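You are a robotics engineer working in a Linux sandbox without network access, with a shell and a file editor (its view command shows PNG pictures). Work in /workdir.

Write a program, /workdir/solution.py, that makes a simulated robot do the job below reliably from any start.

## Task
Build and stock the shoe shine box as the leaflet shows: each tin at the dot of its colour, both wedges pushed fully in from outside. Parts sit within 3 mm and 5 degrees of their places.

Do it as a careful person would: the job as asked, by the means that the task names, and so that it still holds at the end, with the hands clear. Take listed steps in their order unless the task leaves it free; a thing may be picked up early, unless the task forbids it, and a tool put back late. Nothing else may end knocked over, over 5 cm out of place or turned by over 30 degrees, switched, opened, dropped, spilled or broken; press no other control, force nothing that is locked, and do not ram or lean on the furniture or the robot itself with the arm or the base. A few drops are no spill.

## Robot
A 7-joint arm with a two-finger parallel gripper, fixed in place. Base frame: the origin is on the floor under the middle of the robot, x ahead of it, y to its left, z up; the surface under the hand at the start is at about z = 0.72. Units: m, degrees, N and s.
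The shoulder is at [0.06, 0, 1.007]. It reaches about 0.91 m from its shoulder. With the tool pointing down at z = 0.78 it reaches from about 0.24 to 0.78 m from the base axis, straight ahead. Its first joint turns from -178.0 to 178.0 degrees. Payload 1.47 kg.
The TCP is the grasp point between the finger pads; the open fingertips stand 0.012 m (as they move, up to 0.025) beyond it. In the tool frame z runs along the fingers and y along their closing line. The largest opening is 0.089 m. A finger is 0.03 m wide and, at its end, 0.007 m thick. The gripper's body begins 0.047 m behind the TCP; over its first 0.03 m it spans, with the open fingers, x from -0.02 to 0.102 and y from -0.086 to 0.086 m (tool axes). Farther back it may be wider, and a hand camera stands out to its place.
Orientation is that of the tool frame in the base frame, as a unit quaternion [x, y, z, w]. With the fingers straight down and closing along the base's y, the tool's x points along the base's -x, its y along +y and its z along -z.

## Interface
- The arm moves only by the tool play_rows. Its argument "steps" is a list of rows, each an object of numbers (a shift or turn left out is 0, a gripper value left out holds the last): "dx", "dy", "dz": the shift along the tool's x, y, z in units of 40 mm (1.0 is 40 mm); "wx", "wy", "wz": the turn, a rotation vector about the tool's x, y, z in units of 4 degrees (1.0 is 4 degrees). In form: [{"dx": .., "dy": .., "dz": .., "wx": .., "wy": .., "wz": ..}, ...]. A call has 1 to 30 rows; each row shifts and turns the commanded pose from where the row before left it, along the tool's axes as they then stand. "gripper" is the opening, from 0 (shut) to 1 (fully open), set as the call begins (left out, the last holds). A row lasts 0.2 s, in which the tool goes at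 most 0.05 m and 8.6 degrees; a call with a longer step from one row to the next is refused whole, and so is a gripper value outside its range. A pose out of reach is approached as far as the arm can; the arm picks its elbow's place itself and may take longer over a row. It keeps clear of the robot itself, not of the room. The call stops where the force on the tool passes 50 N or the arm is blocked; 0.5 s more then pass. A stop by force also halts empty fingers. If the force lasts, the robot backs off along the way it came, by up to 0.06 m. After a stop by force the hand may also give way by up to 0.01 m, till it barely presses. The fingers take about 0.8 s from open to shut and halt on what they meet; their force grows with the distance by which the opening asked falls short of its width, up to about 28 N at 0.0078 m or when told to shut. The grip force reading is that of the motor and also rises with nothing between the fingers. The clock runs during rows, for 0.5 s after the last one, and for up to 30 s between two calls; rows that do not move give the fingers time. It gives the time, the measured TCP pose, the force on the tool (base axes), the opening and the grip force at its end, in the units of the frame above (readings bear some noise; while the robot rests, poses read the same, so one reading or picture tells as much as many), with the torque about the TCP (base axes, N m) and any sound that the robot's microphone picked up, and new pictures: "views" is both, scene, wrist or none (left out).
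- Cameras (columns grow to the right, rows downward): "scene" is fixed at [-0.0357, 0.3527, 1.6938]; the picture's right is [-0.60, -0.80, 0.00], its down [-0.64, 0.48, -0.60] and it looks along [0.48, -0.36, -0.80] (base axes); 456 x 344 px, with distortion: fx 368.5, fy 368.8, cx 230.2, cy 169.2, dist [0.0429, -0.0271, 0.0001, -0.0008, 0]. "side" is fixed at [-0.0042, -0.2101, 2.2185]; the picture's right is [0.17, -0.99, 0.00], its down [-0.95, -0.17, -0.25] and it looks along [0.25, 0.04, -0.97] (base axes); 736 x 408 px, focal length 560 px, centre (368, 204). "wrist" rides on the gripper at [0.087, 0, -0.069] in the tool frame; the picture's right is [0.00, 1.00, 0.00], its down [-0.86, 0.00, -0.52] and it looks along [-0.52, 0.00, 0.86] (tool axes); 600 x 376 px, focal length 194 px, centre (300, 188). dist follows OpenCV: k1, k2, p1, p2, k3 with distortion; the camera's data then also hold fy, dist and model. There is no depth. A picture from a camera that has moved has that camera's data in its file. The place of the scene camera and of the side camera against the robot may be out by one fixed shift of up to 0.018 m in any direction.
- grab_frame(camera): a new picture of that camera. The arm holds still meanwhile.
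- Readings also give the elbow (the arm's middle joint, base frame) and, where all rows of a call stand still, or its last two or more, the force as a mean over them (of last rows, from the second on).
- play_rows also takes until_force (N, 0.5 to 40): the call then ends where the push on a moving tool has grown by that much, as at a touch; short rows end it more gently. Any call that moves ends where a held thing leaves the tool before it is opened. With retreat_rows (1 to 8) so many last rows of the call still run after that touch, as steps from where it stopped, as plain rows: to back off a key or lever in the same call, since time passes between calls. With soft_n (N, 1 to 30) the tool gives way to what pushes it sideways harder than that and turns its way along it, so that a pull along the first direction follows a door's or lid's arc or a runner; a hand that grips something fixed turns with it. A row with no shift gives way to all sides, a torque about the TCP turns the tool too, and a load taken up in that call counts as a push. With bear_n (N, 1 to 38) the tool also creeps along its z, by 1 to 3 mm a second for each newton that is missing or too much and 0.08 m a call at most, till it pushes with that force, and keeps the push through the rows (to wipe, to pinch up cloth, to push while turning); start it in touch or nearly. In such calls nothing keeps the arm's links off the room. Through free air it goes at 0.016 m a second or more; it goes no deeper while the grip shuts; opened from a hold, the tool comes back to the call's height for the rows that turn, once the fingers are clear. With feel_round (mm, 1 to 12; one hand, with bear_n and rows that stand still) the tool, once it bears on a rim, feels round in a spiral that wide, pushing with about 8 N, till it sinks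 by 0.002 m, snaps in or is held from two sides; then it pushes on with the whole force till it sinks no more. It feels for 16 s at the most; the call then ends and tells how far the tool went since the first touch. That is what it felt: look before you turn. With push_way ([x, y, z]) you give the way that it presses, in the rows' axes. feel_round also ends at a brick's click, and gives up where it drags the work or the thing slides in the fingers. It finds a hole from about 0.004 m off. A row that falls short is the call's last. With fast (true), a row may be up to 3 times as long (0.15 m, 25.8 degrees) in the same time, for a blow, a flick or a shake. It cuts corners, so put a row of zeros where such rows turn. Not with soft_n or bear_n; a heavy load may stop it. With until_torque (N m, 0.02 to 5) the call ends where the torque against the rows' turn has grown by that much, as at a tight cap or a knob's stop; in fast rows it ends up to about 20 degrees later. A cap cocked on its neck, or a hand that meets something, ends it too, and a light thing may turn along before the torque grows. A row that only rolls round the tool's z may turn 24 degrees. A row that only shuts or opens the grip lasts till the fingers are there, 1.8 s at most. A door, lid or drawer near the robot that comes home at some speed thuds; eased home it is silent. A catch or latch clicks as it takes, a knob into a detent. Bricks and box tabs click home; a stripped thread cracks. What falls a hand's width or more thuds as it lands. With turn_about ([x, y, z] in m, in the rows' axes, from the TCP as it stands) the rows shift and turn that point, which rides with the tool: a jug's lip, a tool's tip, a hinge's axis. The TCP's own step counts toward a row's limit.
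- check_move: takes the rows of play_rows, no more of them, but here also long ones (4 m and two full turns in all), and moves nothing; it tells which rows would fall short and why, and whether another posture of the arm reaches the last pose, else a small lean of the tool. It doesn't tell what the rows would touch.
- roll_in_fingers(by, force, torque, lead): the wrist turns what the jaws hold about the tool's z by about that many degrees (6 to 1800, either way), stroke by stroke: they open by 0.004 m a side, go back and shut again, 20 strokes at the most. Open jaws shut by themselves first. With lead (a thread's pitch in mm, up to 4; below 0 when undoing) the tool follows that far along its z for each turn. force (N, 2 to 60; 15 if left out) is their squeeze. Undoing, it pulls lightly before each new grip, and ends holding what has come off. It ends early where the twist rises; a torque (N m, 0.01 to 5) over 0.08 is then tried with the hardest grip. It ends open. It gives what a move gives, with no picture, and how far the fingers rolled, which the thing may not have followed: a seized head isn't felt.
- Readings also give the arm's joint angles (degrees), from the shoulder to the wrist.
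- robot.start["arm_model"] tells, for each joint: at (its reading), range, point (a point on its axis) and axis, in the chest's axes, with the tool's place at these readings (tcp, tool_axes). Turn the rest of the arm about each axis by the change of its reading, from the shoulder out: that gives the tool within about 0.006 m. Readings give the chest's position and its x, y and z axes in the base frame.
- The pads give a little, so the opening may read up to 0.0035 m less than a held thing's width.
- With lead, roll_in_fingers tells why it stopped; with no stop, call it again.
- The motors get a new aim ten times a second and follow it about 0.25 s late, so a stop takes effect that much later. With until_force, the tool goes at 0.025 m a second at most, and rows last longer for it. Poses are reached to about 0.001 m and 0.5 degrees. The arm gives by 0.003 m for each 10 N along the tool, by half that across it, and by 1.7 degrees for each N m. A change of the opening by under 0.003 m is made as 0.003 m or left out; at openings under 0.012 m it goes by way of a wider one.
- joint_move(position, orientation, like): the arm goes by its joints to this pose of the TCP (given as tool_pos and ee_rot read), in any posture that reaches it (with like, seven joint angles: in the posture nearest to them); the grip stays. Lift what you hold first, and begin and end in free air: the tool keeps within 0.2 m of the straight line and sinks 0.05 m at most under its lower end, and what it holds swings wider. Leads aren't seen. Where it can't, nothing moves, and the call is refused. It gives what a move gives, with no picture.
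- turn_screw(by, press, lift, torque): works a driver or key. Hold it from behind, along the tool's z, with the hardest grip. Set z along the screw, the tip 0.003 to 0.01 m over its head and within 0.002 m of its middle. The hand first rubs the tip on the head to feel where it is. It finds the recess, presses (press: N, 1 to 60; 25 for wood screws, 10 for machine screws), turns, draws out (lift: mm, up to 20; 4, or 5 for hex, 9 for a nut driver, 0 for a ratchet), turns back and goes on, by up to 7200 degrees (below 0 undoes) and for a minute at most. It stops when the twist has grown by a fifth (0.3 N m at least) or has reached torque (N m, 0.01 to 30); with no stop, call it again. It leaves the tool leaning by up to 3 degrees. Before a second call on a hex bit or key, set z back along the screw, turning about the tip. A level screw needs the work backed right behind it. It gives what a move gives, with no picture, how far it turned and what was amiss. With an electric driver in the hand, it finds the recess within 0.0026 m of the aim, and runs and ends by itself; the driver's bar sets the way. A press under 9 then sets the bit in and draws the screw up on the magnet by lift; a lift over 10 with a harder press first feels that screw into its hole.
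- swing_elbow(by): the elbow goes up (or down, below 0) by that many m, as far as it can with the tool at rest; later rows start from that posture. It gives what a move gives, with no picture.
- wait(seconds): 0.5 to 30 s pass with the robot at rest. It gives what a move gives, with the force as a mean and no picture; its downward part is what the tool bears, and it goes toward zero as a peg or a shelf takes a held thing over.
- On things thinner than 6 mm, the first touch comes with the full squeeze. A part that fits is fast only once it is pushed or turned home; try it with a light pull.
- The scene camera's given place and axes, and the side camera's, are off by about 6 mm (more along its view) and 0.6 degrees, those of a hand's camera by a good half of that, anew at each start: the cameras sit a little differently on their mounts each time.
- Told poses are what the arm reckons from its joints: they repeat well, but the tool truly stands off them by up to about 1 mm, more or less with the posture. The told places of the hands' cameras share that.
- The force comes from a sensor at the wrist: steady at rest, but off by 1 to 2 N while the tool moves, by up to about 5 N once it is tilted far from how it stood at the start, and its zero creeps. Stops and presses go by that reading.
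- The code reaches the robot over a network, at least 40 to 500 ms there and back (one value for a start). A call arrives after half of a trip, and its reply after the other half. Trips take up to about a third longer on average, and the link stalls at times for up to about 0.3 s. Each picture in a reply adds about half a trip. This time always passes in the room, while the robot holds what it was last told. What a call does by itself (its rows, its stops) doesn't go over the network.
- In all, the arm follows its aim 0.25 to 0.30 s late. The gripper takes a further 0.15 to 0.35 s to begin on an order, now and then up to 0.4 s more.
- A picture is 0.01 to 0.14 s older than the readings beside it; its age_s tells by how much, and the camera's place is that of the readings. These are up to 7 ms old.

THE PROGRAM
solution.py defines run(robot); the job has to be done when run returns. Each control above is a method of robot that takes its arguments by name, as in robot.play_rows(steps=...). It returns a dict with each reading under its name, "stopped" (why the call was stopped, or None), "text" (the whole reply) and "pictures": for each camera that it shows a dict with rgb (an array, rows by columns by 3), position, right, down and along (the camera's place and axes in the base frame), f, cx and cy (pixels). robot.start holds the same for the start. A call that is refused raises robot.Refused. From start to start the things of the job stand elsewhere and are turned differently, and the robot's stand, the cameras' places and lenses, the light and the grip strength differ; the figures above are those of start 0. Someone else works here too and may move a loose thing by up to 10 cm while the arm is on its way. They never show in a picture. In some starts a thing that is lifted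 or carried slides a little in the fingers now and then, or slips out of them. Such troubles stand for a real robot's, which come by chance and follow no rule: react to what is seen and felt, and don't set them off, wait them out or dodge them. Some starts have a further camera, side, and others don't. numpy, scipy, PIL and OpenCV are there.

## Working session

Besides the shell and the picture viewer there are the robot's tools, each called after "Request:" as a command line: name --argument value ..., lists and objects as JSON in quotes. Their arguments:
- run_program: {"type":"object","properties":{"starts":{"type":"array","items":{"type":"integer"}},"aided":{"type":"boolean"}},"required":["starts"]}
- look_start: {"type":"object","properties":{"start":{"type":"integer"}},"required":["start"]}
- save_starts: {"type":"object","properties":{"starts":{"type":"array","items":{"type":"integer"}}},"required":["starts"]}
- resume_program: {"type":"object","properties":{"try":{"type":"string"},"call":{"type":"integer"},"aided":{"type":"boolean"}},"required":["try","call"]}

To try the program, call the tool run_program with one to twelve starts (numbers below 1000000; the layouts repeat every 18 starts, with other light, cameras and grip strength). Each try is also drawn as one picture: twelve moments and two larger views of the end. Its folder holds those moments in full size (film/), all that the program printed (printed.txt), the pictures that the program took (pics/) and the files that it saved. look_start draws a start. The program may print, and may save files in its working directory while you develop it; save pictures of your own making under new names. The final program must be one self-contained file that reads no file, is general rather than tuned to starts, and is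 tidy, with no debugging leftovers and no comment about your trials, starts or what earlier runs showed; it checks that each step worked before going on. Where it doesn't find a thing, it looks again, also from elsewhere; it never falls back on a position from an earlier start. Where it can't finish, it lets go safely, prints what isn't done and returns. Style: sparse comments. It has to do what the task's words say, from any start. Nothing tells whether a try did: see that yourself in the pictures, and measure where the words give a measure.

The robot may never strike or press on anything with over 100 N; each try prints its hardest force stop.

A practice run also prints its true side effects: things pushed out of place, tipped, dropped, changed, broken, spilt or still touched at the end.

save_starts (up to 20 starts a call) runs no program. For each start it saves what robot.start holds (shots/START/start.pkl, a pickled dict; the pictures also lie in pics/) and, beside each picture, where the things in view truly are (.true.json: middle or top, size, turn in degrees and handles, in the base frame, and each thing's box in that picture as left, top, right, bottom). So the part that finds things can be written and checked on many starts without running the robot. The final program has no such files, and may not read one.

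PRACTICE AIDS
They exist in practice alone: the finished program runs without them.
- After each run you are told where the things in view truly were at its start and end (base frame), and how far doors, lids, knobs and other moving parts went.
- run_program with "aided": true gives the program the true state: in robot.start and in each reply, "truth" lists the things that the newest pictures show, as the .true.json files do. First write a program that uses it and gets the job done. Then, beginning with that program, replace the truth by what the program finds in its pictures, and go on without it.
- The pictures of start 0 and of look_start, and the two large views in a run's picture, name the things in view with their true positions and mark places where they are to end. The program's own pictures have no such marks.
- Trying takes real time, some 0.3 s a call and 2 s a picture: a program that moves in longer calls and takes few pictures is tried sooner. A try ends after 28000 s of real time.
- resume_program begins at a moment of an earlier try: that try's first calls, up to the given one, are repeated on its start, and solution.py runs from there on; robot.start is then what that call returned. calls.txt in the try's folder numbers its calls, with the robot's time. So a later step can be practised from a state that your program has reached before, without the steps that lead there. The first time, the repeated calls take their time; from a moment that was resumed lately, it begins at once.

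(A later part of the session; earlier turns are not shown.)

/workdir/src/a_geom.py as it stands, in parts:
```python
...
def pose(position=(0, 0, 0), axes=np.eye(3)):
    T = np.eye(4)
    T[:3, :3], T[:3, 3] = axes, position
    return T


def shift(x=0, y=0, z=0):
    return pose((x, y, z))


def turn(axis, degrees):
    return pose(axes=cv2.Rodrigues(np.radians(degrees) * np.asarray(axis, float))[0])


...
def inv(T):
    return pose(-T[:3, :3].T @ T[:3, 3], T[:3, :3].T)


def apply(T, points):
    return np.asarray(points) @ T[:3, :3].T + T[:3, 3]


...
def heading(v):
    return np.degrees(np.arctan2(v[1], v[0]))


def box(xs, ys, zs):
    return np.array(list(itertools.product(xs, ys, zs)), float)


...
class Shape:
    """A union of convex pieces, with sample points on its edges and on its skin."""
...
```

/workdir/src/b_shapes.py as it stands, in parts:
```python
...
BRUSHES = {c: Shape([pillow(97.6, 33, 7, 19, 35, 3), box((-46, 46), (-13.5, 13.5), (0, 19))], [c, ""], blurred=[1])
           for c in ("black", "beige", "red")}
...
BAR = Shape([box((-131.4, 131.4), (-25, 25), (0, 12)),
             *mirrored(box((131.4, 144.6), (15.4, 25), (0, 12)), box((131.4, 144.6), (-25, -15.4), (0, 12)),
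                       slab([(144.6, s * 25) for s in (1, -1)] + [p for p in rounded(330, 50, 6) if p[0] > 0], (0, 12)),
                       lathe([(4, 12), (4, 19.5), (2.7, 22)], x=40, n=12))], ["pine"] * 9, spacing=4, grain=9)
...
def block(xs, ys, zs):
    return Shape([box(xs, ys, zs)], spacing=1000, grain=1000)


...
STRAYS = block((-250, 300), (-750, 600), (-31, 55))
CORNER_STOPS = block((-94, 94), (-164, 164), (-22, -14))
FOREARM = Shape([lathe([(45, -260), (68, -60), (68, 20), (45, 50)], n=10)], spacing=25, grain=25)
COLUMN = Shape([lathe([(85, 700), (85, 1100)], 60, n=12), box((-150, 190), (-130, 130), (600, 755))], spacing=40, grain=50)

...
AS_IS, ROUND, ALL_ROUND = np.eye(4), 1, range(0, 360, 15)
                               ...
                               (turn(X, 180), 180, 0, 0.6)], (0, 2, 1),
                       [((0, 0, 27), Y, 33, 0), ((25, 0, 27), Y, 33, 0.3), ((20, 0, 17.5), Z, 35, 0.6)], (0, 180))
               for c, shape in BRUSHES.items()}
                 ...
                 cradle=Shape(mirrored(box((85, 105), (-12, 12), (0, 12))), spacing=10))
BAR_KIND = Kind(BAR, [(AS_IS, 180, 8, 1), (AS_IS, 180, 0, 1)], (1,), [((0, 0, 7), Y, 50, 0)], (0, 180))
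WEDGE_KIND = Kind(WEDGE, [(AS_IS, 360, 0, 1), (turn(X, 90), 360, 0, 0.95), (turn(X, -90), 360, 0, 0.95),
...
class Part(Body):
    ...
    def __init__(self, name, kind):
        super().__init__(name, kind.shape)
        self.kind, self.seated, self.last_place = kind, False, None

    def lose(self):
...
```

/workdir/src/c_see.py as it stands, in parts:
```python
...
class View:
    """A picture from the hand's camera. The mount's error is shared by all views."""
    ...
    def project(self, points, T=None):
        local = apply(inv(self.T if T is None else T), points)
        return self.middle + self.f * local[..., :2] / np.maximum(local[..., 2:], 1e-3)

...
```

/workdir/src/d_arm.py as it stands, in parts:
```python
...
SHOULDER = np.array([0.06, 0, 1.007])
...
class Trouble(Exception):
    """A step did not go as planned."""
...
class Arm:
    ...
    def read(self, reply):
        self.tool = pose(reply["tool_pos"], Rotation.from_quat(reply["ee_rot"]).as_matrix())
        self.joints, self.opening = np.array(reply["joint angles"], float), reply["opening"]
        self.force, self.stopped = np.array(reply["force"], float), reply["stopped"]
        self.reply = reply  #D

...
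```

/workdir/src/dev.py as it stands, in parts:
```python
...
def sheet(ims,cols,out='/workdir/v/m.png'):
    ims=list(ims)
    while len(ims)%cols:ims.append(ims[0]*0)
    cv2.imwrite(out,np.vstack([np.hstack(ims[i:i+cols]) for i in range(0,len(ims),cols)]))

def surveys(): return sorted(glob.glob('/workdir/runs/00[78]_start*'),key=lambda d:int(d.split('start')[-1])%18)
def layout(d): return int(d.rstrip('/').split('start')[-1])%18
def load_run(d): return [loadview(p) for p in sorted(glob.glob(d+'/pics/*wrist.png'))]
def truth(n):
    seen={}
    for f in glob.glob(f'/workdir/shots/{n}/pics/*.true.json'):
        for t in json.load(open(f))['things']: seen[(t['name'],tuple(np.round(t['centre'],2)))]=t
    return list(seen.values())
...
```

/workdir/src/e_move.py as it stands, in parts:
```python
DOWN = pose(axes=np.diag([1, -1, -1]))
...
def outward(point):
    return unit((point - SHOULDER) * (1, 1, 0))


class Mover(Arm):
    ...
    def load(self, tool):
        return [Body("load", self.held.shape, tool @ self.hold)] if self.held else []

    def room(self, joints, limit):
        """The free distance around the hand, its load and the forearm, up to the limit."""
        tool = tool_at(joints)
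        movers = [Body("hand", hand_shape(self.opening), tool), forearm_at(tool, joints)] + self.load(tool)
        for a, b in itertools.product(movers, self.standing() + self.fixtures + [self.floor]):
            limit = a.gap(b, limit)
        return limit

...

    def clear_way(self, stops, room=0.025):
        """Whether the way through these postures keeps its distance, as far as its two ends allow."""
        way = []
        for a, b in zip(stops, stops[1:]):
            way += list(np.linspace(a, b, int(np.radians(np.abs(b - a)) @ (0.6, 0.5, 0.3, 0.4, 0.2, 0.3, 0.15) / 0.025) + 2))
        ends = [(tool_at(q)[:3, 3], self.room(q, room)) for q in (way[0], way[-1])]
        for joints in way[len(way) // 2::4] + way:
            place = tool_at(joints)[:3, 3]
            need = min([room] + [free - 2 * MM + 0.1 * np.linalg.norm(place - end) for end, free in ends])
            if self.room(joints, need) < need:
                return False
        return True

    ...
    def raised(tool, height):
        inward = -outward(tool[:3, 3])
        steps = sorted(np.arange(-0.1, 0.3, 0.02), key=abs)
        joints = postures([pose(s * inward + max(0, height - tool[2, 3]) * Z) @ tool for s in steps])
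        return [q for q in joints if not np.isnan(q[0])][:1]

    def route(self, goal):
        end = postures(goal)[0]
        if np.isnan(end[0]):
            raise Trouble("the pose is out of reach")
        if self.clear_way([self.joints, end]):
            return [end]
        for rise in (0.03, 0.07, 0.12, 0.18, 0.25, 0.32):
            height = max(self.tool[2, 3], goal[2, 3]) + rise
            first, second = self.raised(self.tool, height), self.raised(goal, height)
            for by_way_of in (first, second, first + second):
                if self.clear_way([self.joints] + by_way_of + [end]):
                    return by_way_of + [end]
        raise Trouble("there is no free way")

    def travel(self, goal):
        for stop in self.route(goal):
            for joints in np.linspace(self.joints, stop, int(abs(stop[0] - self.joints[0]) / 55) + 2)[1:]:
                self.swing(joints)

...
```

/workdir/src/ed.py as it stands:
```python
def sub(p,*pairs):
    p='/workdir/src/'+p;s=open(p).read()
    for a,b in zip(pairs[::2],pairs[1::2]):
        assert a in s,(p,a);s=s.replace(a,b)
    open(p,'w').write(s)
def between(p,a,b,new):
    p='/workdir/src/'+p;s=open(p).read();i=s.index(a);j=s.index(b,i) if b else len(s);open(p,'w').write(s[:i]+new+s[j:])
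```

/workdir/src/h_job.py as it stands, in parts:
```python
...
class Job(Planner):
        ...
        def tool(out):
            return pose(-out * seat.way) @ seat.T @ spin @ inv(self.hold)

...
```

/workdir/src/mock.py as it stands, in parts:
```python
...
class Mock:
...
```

```bash
cd /workdir; grep -h "^found" runs/01[124]_*/log.txt | sed -E "s/\('([a-z ]+)', (np.float64\()?([0-9.]+)\)?\)/\3/g" | cut -c1-170; grep -h "^found" runs/014_start37/log.txt | sed -E "s/\('([a-z ]+)', (np.float64\()?([0-9.]+)\)?\)/\1/g"; cat src/t9.py; cat src/mock.py; grep -h seated runs/014_*/log.txt | wc -l
```

```text
found [0.79, 0.84, 0.8, 0.73, 0.64, 0.73, 0.82, 0.65, 0.74, 0.86, 0.82, 0.73, 0.72, 0.61, 0.8, 0.66, 0.6, 0.85, 0.8] ('black', 'brown', 'red', 'blue')
found [0.77, 0.82, 0.77, 0.71, 0.65, 0.9, 0.83, 0.64, 0.76, 0.81, 0.9, 0.88, 0.72, 0.63, 0.73, 0.65, 0.58, 0.83, 0.76] ('black', 'brown', 'red', 'blue')
found [0.76, 0.77, 0.74, 0.65, 0.6, 0.76, 0.71, 0.53, 0.72, 0.68, 0.86, 0.67, 0.67, 0.57, 0.81, 0.68, 0.54, 0.73, 0.72] ('black', 'brown', 'red', 'blue')
found [0.8, 0.81, 0.73, 0.73, 0.63, 0.82, 0.76, 0.63, 0.8, 0.74, 0.86, 0.85, 0.69, 0.58, 0.75, 0.59, 0.55, 0.73, 0.69] ('black', 'brown', 'red', 'blue')
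found [0.72, 0.74, 0.73, 0.66, 0.52, 0.79, 0.75, 0.64, 0.77, 0.76, 0.73, 0.64, 0.66, 0.52, 0.7, 0.59, 0.46, 0.81, 0.62] ('black', 'brown', 'red', 'blue')
found [0.76, 0.82, 0.75, 0.68, 0.59, 0.88, 0.83, 0.67, 0.79, 0.82, 0.82, 0.75, 0.69, 0.62, 0.78, 0.66, 0.56, 0.85, 0.77] ('black', 'brown', 'red', 'blue')
found [0.76, 0.83, 0.73, 0.71, 0.62, 0.82, 0.81, 0.56, 0.85, 0.69, 0.74, 0.65, 0.71, 0.61, 0.72, 0.64, 0.53, 0.72, 0.4] ('black', 'brown', 'red', 'blue')
found [top bar, slat, slat, end panel, end panel, footrest, bowl, red brush, beige brush, black brush, bottle, bottle, blue tin, red tin, brown tin, black tin, dauber, wedge, wedge] ('black', 'brown', 'red', 'blue')
# offline: find parts from survey pictures, then plan the whole job on the mock robot
exec(open('/workdir/src/mock.py').read())
C=pickle.load(open('v/cal.pkl','rb'));D={layout(d):d for d in surveys()}
class J(Job):
    def survey(s,parts):
        s.settle(P,STRAYS);s.parts=[s.plate]+parts
        f=f'v/parts{n}.pkl'
        if not os.path.exists(f):
            sc=Scan(V,s.frame,*s.REGION,s.ground)
            for p in parts:s.find(p,sc,s.LIKELY)
            tr=truth(n);print('found',[(p.name[:7],round(p.merit,2),-1 if p.T is None else round(1e3*min([np.linalg.norm(p.centre-np.array(x['centre'])-[0,0,P[2,3]-.751]) for x in tr if all(w in x['name'] for w in p.name.split())] or [0]))) for p in parts],s.read_dots(V[:4]))
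            pickle.dump([p.T for p in parts],open(f,'wb'))
        for p,T in zip(parts,pickle.load(open(f,'rb'))):
            p.T=T
            if p.kind.cradle:s.cradles.append(Body('cradle',p.kind.cradle,T))
        return list(TINS)
    def take(s,site,grip):
        part,spin=site.part,site.best(grip)[1];G,w=part.kind.grips[0][grip],part.kind.grips[1][grip]
        s.grip(w+PLAY);s.travel(s.over(part.T@spin@G@shift(z=-.04)));s.grip(w);s.held,s.hold,s.width=part,inv(G),w
        s.slide(part.T@spin@G);s.o=f'{part.name} tilt {angle(s.tool[:3,2],-Z):.0f} c{site.best(grip)[0]:.1f} g{part.kind.grips[2][grip]:.1f}';s.rise()
    def put_down(s,T,spin,seat=None):
        t=T@spin@inv(s.hold);s.travel(s.over(pose(-seat.way*seat.run)@t if seat else t));s.slide(t);p=s.held
        out.append(s.o+f' -> {angle(s.tool[:3,2],-Z):.0f}'+('' if seat else ' STOP'));s.release(PLAY);p.T=T
        if seat:p.seated,seat.part=True,p
    def insert(s,seat,spin):s.put_down(seat.T,spin,seat)
    def withdraw(s):s.held=None
verbose='-v' in sys.argv
for n in map(int,[a for a in sys.argv[1:] if a!='-v']):
    V=load_run(D[n])[3:];P,View.mount=C[n];t=time.time();out=[]
    View.pine=np.median(np.vstack([v.sample(v.linear,v.project(apply(P,PLATE.skin[PLATE.normal[:,2]>.9]))[None])[0] for v in V[:4]]),0)
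    log=(lambda *a,**k:print(*a)) if verbose else (lambda *a,**k:None)
    j=J(Mock(n));j.prepare()
    try:j.build()
    except Trouble as e:print('STOPPED',e)
    print(n,round(time.time()-t),'s',j.robot.calls,'calls:','; '.join(o for o in out if verbose or 'STOP' in o or int(o.split('tilt ')[1].split()[0])>20 or float(o.split(' c')[-1].split()[0])>1.5),flush=True)
exec(open('/workdir/src/dev.py').read())
class Refused(Exception):pass
class Mock:
    Refused=Refused
    def __init__(s,n):
        s.start=pickle.load(open(f'/workdir/shots/{n}/start.pkl','rb'));s.r=dict(s.start);s.T=pose(s.r['tool_pos'],Rotation.from_quat(s.r['ee_rot']).as_matrix());s.calls=0;s.n=0;s.log=[]
    def rep(s):
        s.calls+=1;s.r.update(tool_pos=s.T[:3,3].copy(),ee_rot=Rotation.from_matrix(s.T[:3,:3]).as_quat(),time_s=s.calls);return dict(s.r)
    def joint_move(s,position,orientation,like):
        s.T=pose(position,Rotation.from_quat(orientation).as_matrix());s.r['joint angles']=like;s.log.append(np.round(like));return s.rep()
    def play_rows(s,steps,gripper=None,**k):
        for r in steps:s.T=s.T@twist(np.r_[[r.get(k,0)*.04 for k in('dx','dy','dz')],[np.radians(4*r.get(k,0)) for k in('wx','wy','wz')]])
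        if gripper is not None:s.r['opening']=gripper*.089
        q=postures(s.T)[0]
        if not np.isnan(q[0]):s.r['joint angles']=q
        return s.rep()
    def grab_frame(s,camera):
        C=s.T@CAMERA;return dict(pictures=dict(wrist=dict(s.start['pictures']['wrist'],position=C[:3,3],right=C[:3,0],down=C[:3,1],along=C[:3,2])))
88
```

```bash
cd /workdir; export OMP_NUM_THREADS=1 OPENBLAS_NUM_THREADS=1; cat > src/t14.py <<'EOF'
exec(open('/workdir/src/mock.py').read())
C=pickle.load(open('v/cal.pkl','rb'));D={layout(d):d for d in surveys()}
ims=[]
for n,nm,sh in ((15,'bar',BAR),(16,'bar',BAR),(10,'beige',BRUSHES['beige'])):
    V=load_run(D[n])[3:];P,View.mount=C[n]
    t=[x for x in truth(n) if nm in x['name']][0];print(t)
    c=np.array(t['centre']);print(apply(inv(P),c))
    vs=sorted(V,key=lambda v:np.linalg.norm(v.project(c[None])[0]-(300,150))+500*np.linalg.norm(v.eye-c))[:2]
    for v in vs:
        p=v.project(c[None])[0];im=(255*(v.rgb[...,::-1]/255)**.75).astype('u1');w=160 if nm=='bar' else 70
        im=cv2.getRectSubPix(im,(2*w,int(1.4*w)),tuple(map(float,p)));ims.append(cv2.resize(im,(600,420),interpolation=cv2.INTER_CUBIC)[::-1,::-1])
sheet(ims,2)
EOF
python src/t14.py
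```

```text
{'name': 'pine top bar', 'centre': [0.584, 0.436, 0.744], 'size': [0.33, 0.05, 0.022], 'yaw': 154.0, 'tilt': 5, 'foot_top_z': [0.72, 0.768], 'box': [168, 124, 266, 150]}
[ 0.186  0.015 -0.007]
{'name': 'pine top bar', 'centre': [0.521, 0.09, 0.748], 'size': [0.33, 0.05, 0.022], 'yaw': 86.0, 'tilt': 0, 'foot_top_z': [0.737, 0.759], 'box': [157, 143, 237, 204]}
[ 0.136  0.01  -0.003]
{'name': 'beige buffing brush', 'centre': [0.88, 0.088, 0.736], 'size': [0.098, 0.033, 0.035], 'yaw': -130.0, 'tilt': 86, 'foot_top_z': [0.719, 0.754], 'box': [287, 289, 327, 312]}
[ 0.15  -0.49  -0.016]
```

View /workdir/v/m.png

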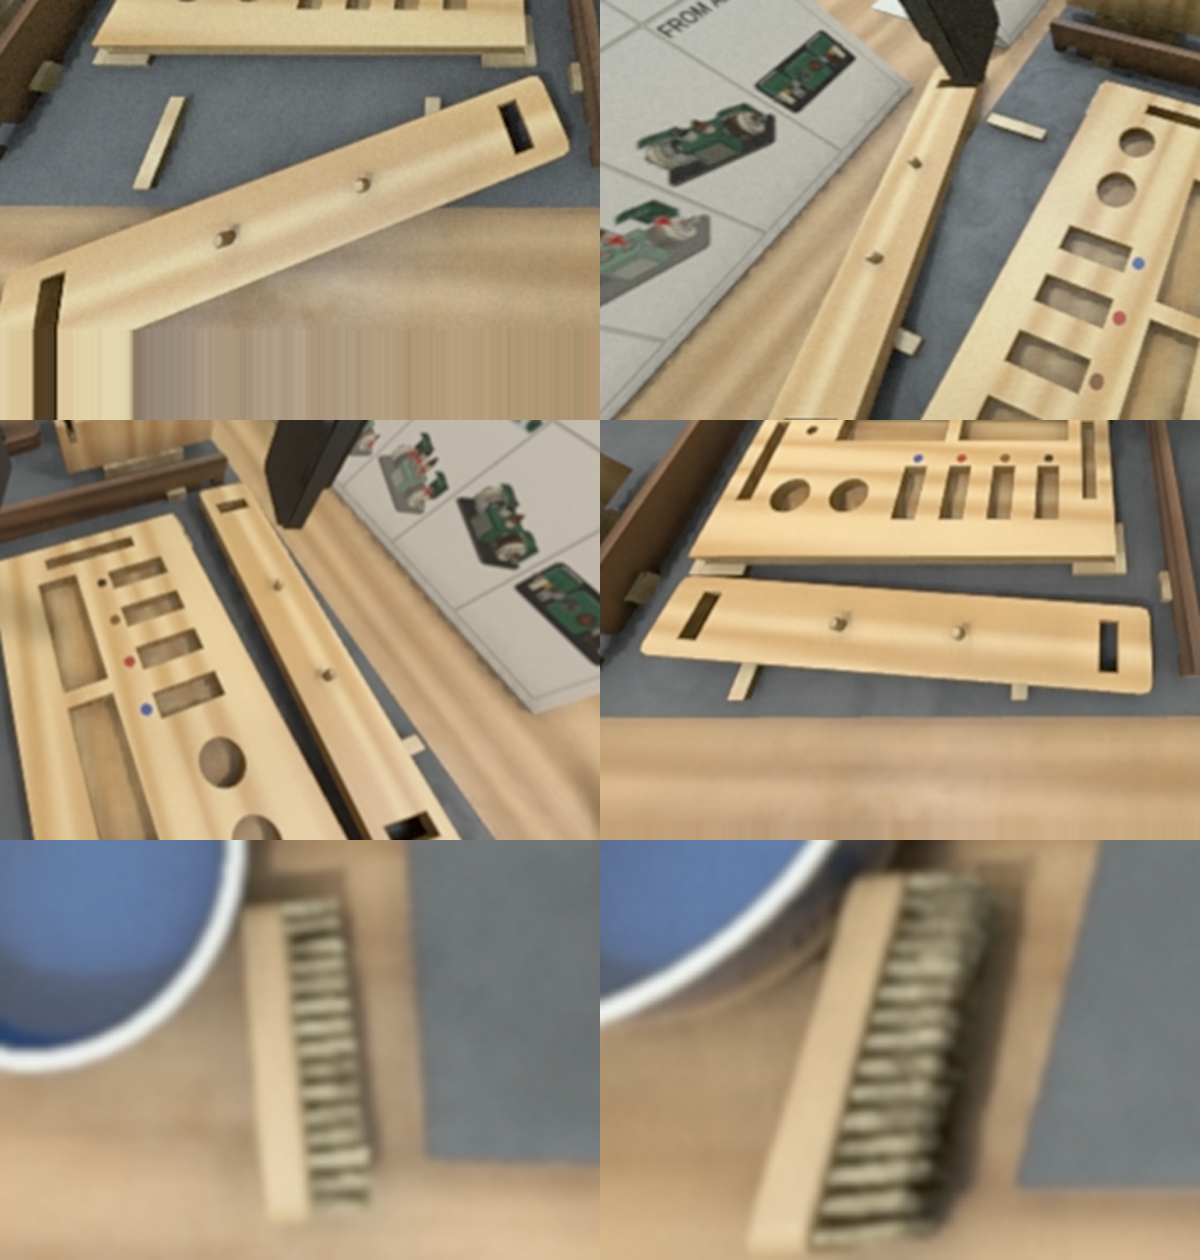

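```bash
cd /workdir; cat src/ed.py; cat > /tmp/e1.py <<'EOF'
exec(open('/workdir/src/ed.py').read())
sub('b_shapes.py','''CORNER_STOPS = block((-94, 94), (-164, 164), (-22, -14))
''','''CORNER_STOPS = block((-94, 94), (-164, 164), (-22, -14))
BAR_RESTS = Shape([box((119, 175), (y - 5, y + 5), (-22, -14)) for y in (90, -90)], spacing=10)
''','''[(AS_IS, 180, 8, 1), (AS_IS, 180, 0, 1)]''','''[(AS_IS, 180, 8, 1), (AS_IS, 180, 0, 1), (turn(Y, 4), 360, 0, 1)]''',
'''((20, 0, 17.5), Z, 35, 0.6)], (0, 180))''','''((20, 0, 17.5), Z, 35, 0.6),
                        ((38, 0, 17.5), Z, 35, 2)], (0, 180))''',
'''        self.kind, self.seated, self.last_place = kind, False, None
''','''        self.kind, self.seated, self.last_place, self.merit = kind, False, None, 0
''')
between('e_move.py','        if self.clear_way([self.joints, end]):','    def travel(','''        for room in (0.025, 0.018, 0.012, 0.008):
            for by_way_of in self.detours(goal, end):
                if self.clear_way([self.joints] + by_way_of + [end], room):
                    return by_way_of + [end]
        raise Trouble("there is no free way")

''')
sub('e_move.py','def clear_way(self, stops, room=0.025):','def clear_way(self, stops, room):',
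'''    def route(self, goal):''','''    def detours(self, goal, end):
        yield []
        for rise in (0.03, 0.07, 0.12, 0.18, 0.25, 0.32):
            height = max(self.tool[2, 3], goal[2, 3]) + rise
            first, second = self.raised(self.tool, height), self.raised(goal, height)
            yield from (first, second, first + second)
        first, second = ([np.array([q[0], 0, q[2], 90, 0, 90, q[6]])] for q in (self.joints, end))
        yield from (first, second, first + second)

    def route(self, goal):''')
EOF
python /tmp/e1.py; cat > src/t15.py <<'EOF'
exec(open('/workdir/src/mock.py').read())
for n in sorted(map(int,os.listdir('/workdir/shots'))):
    j=Job(Mock(n));b=heading(outward(j.tool[:3,3]));t=time.time()
    try:r=j.route(pose(SHOULDER)@turn(Z,b)@shift(.42,0,.08)@turn(Y,-15)@DOWN)
    except Trouble as e:r=str(e)
    if len(r)!=1:print(n,j.joints,j.tool[:3,3],j.room(j.joints,.1),np.round(r) if not isinstance(r,str) else r,round(time.time()-t,1))
print(sorted(map(int,os.listdir('/workdir/shots'))))
EOF
export OMP_NUM_THREADS=1 OPENBLAS_NUM_THREADS=1; python src/t15.py
```

```text
def sub(p,*pairs):
    p='/workdir/src/'+p;s=open(p).read()
    for a,b in zip(pairs[::2],pairs[1::2]):
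        assert a in s,(p,a);s=s.replace(a,b)
    open(p,'w').write(s)
def between(p,a,b,new):
    p='/workdir/src/'+p;s=open(p).read();i=s.index(a);j=s.index(b,i) if b else len(s);open(p,'w').write(s[:i]+new+s[j:])
39 [  87.3   60.7 -114.3  124.4   52.7   91.1  136. ] [ 0.463 -0.002  0.976] 0.07415138099618795 [[  87.    0. -114.   90.    0.   90.  136.]
 [  -0.  -23.   -0.  125.    0.   64.   -0.]] 0.3
[0, 1, 2, 3, 4, 5, 6, 7, 8, 9, 10, 11, 12, 13, 14, 15, 16, 17, 39]
```

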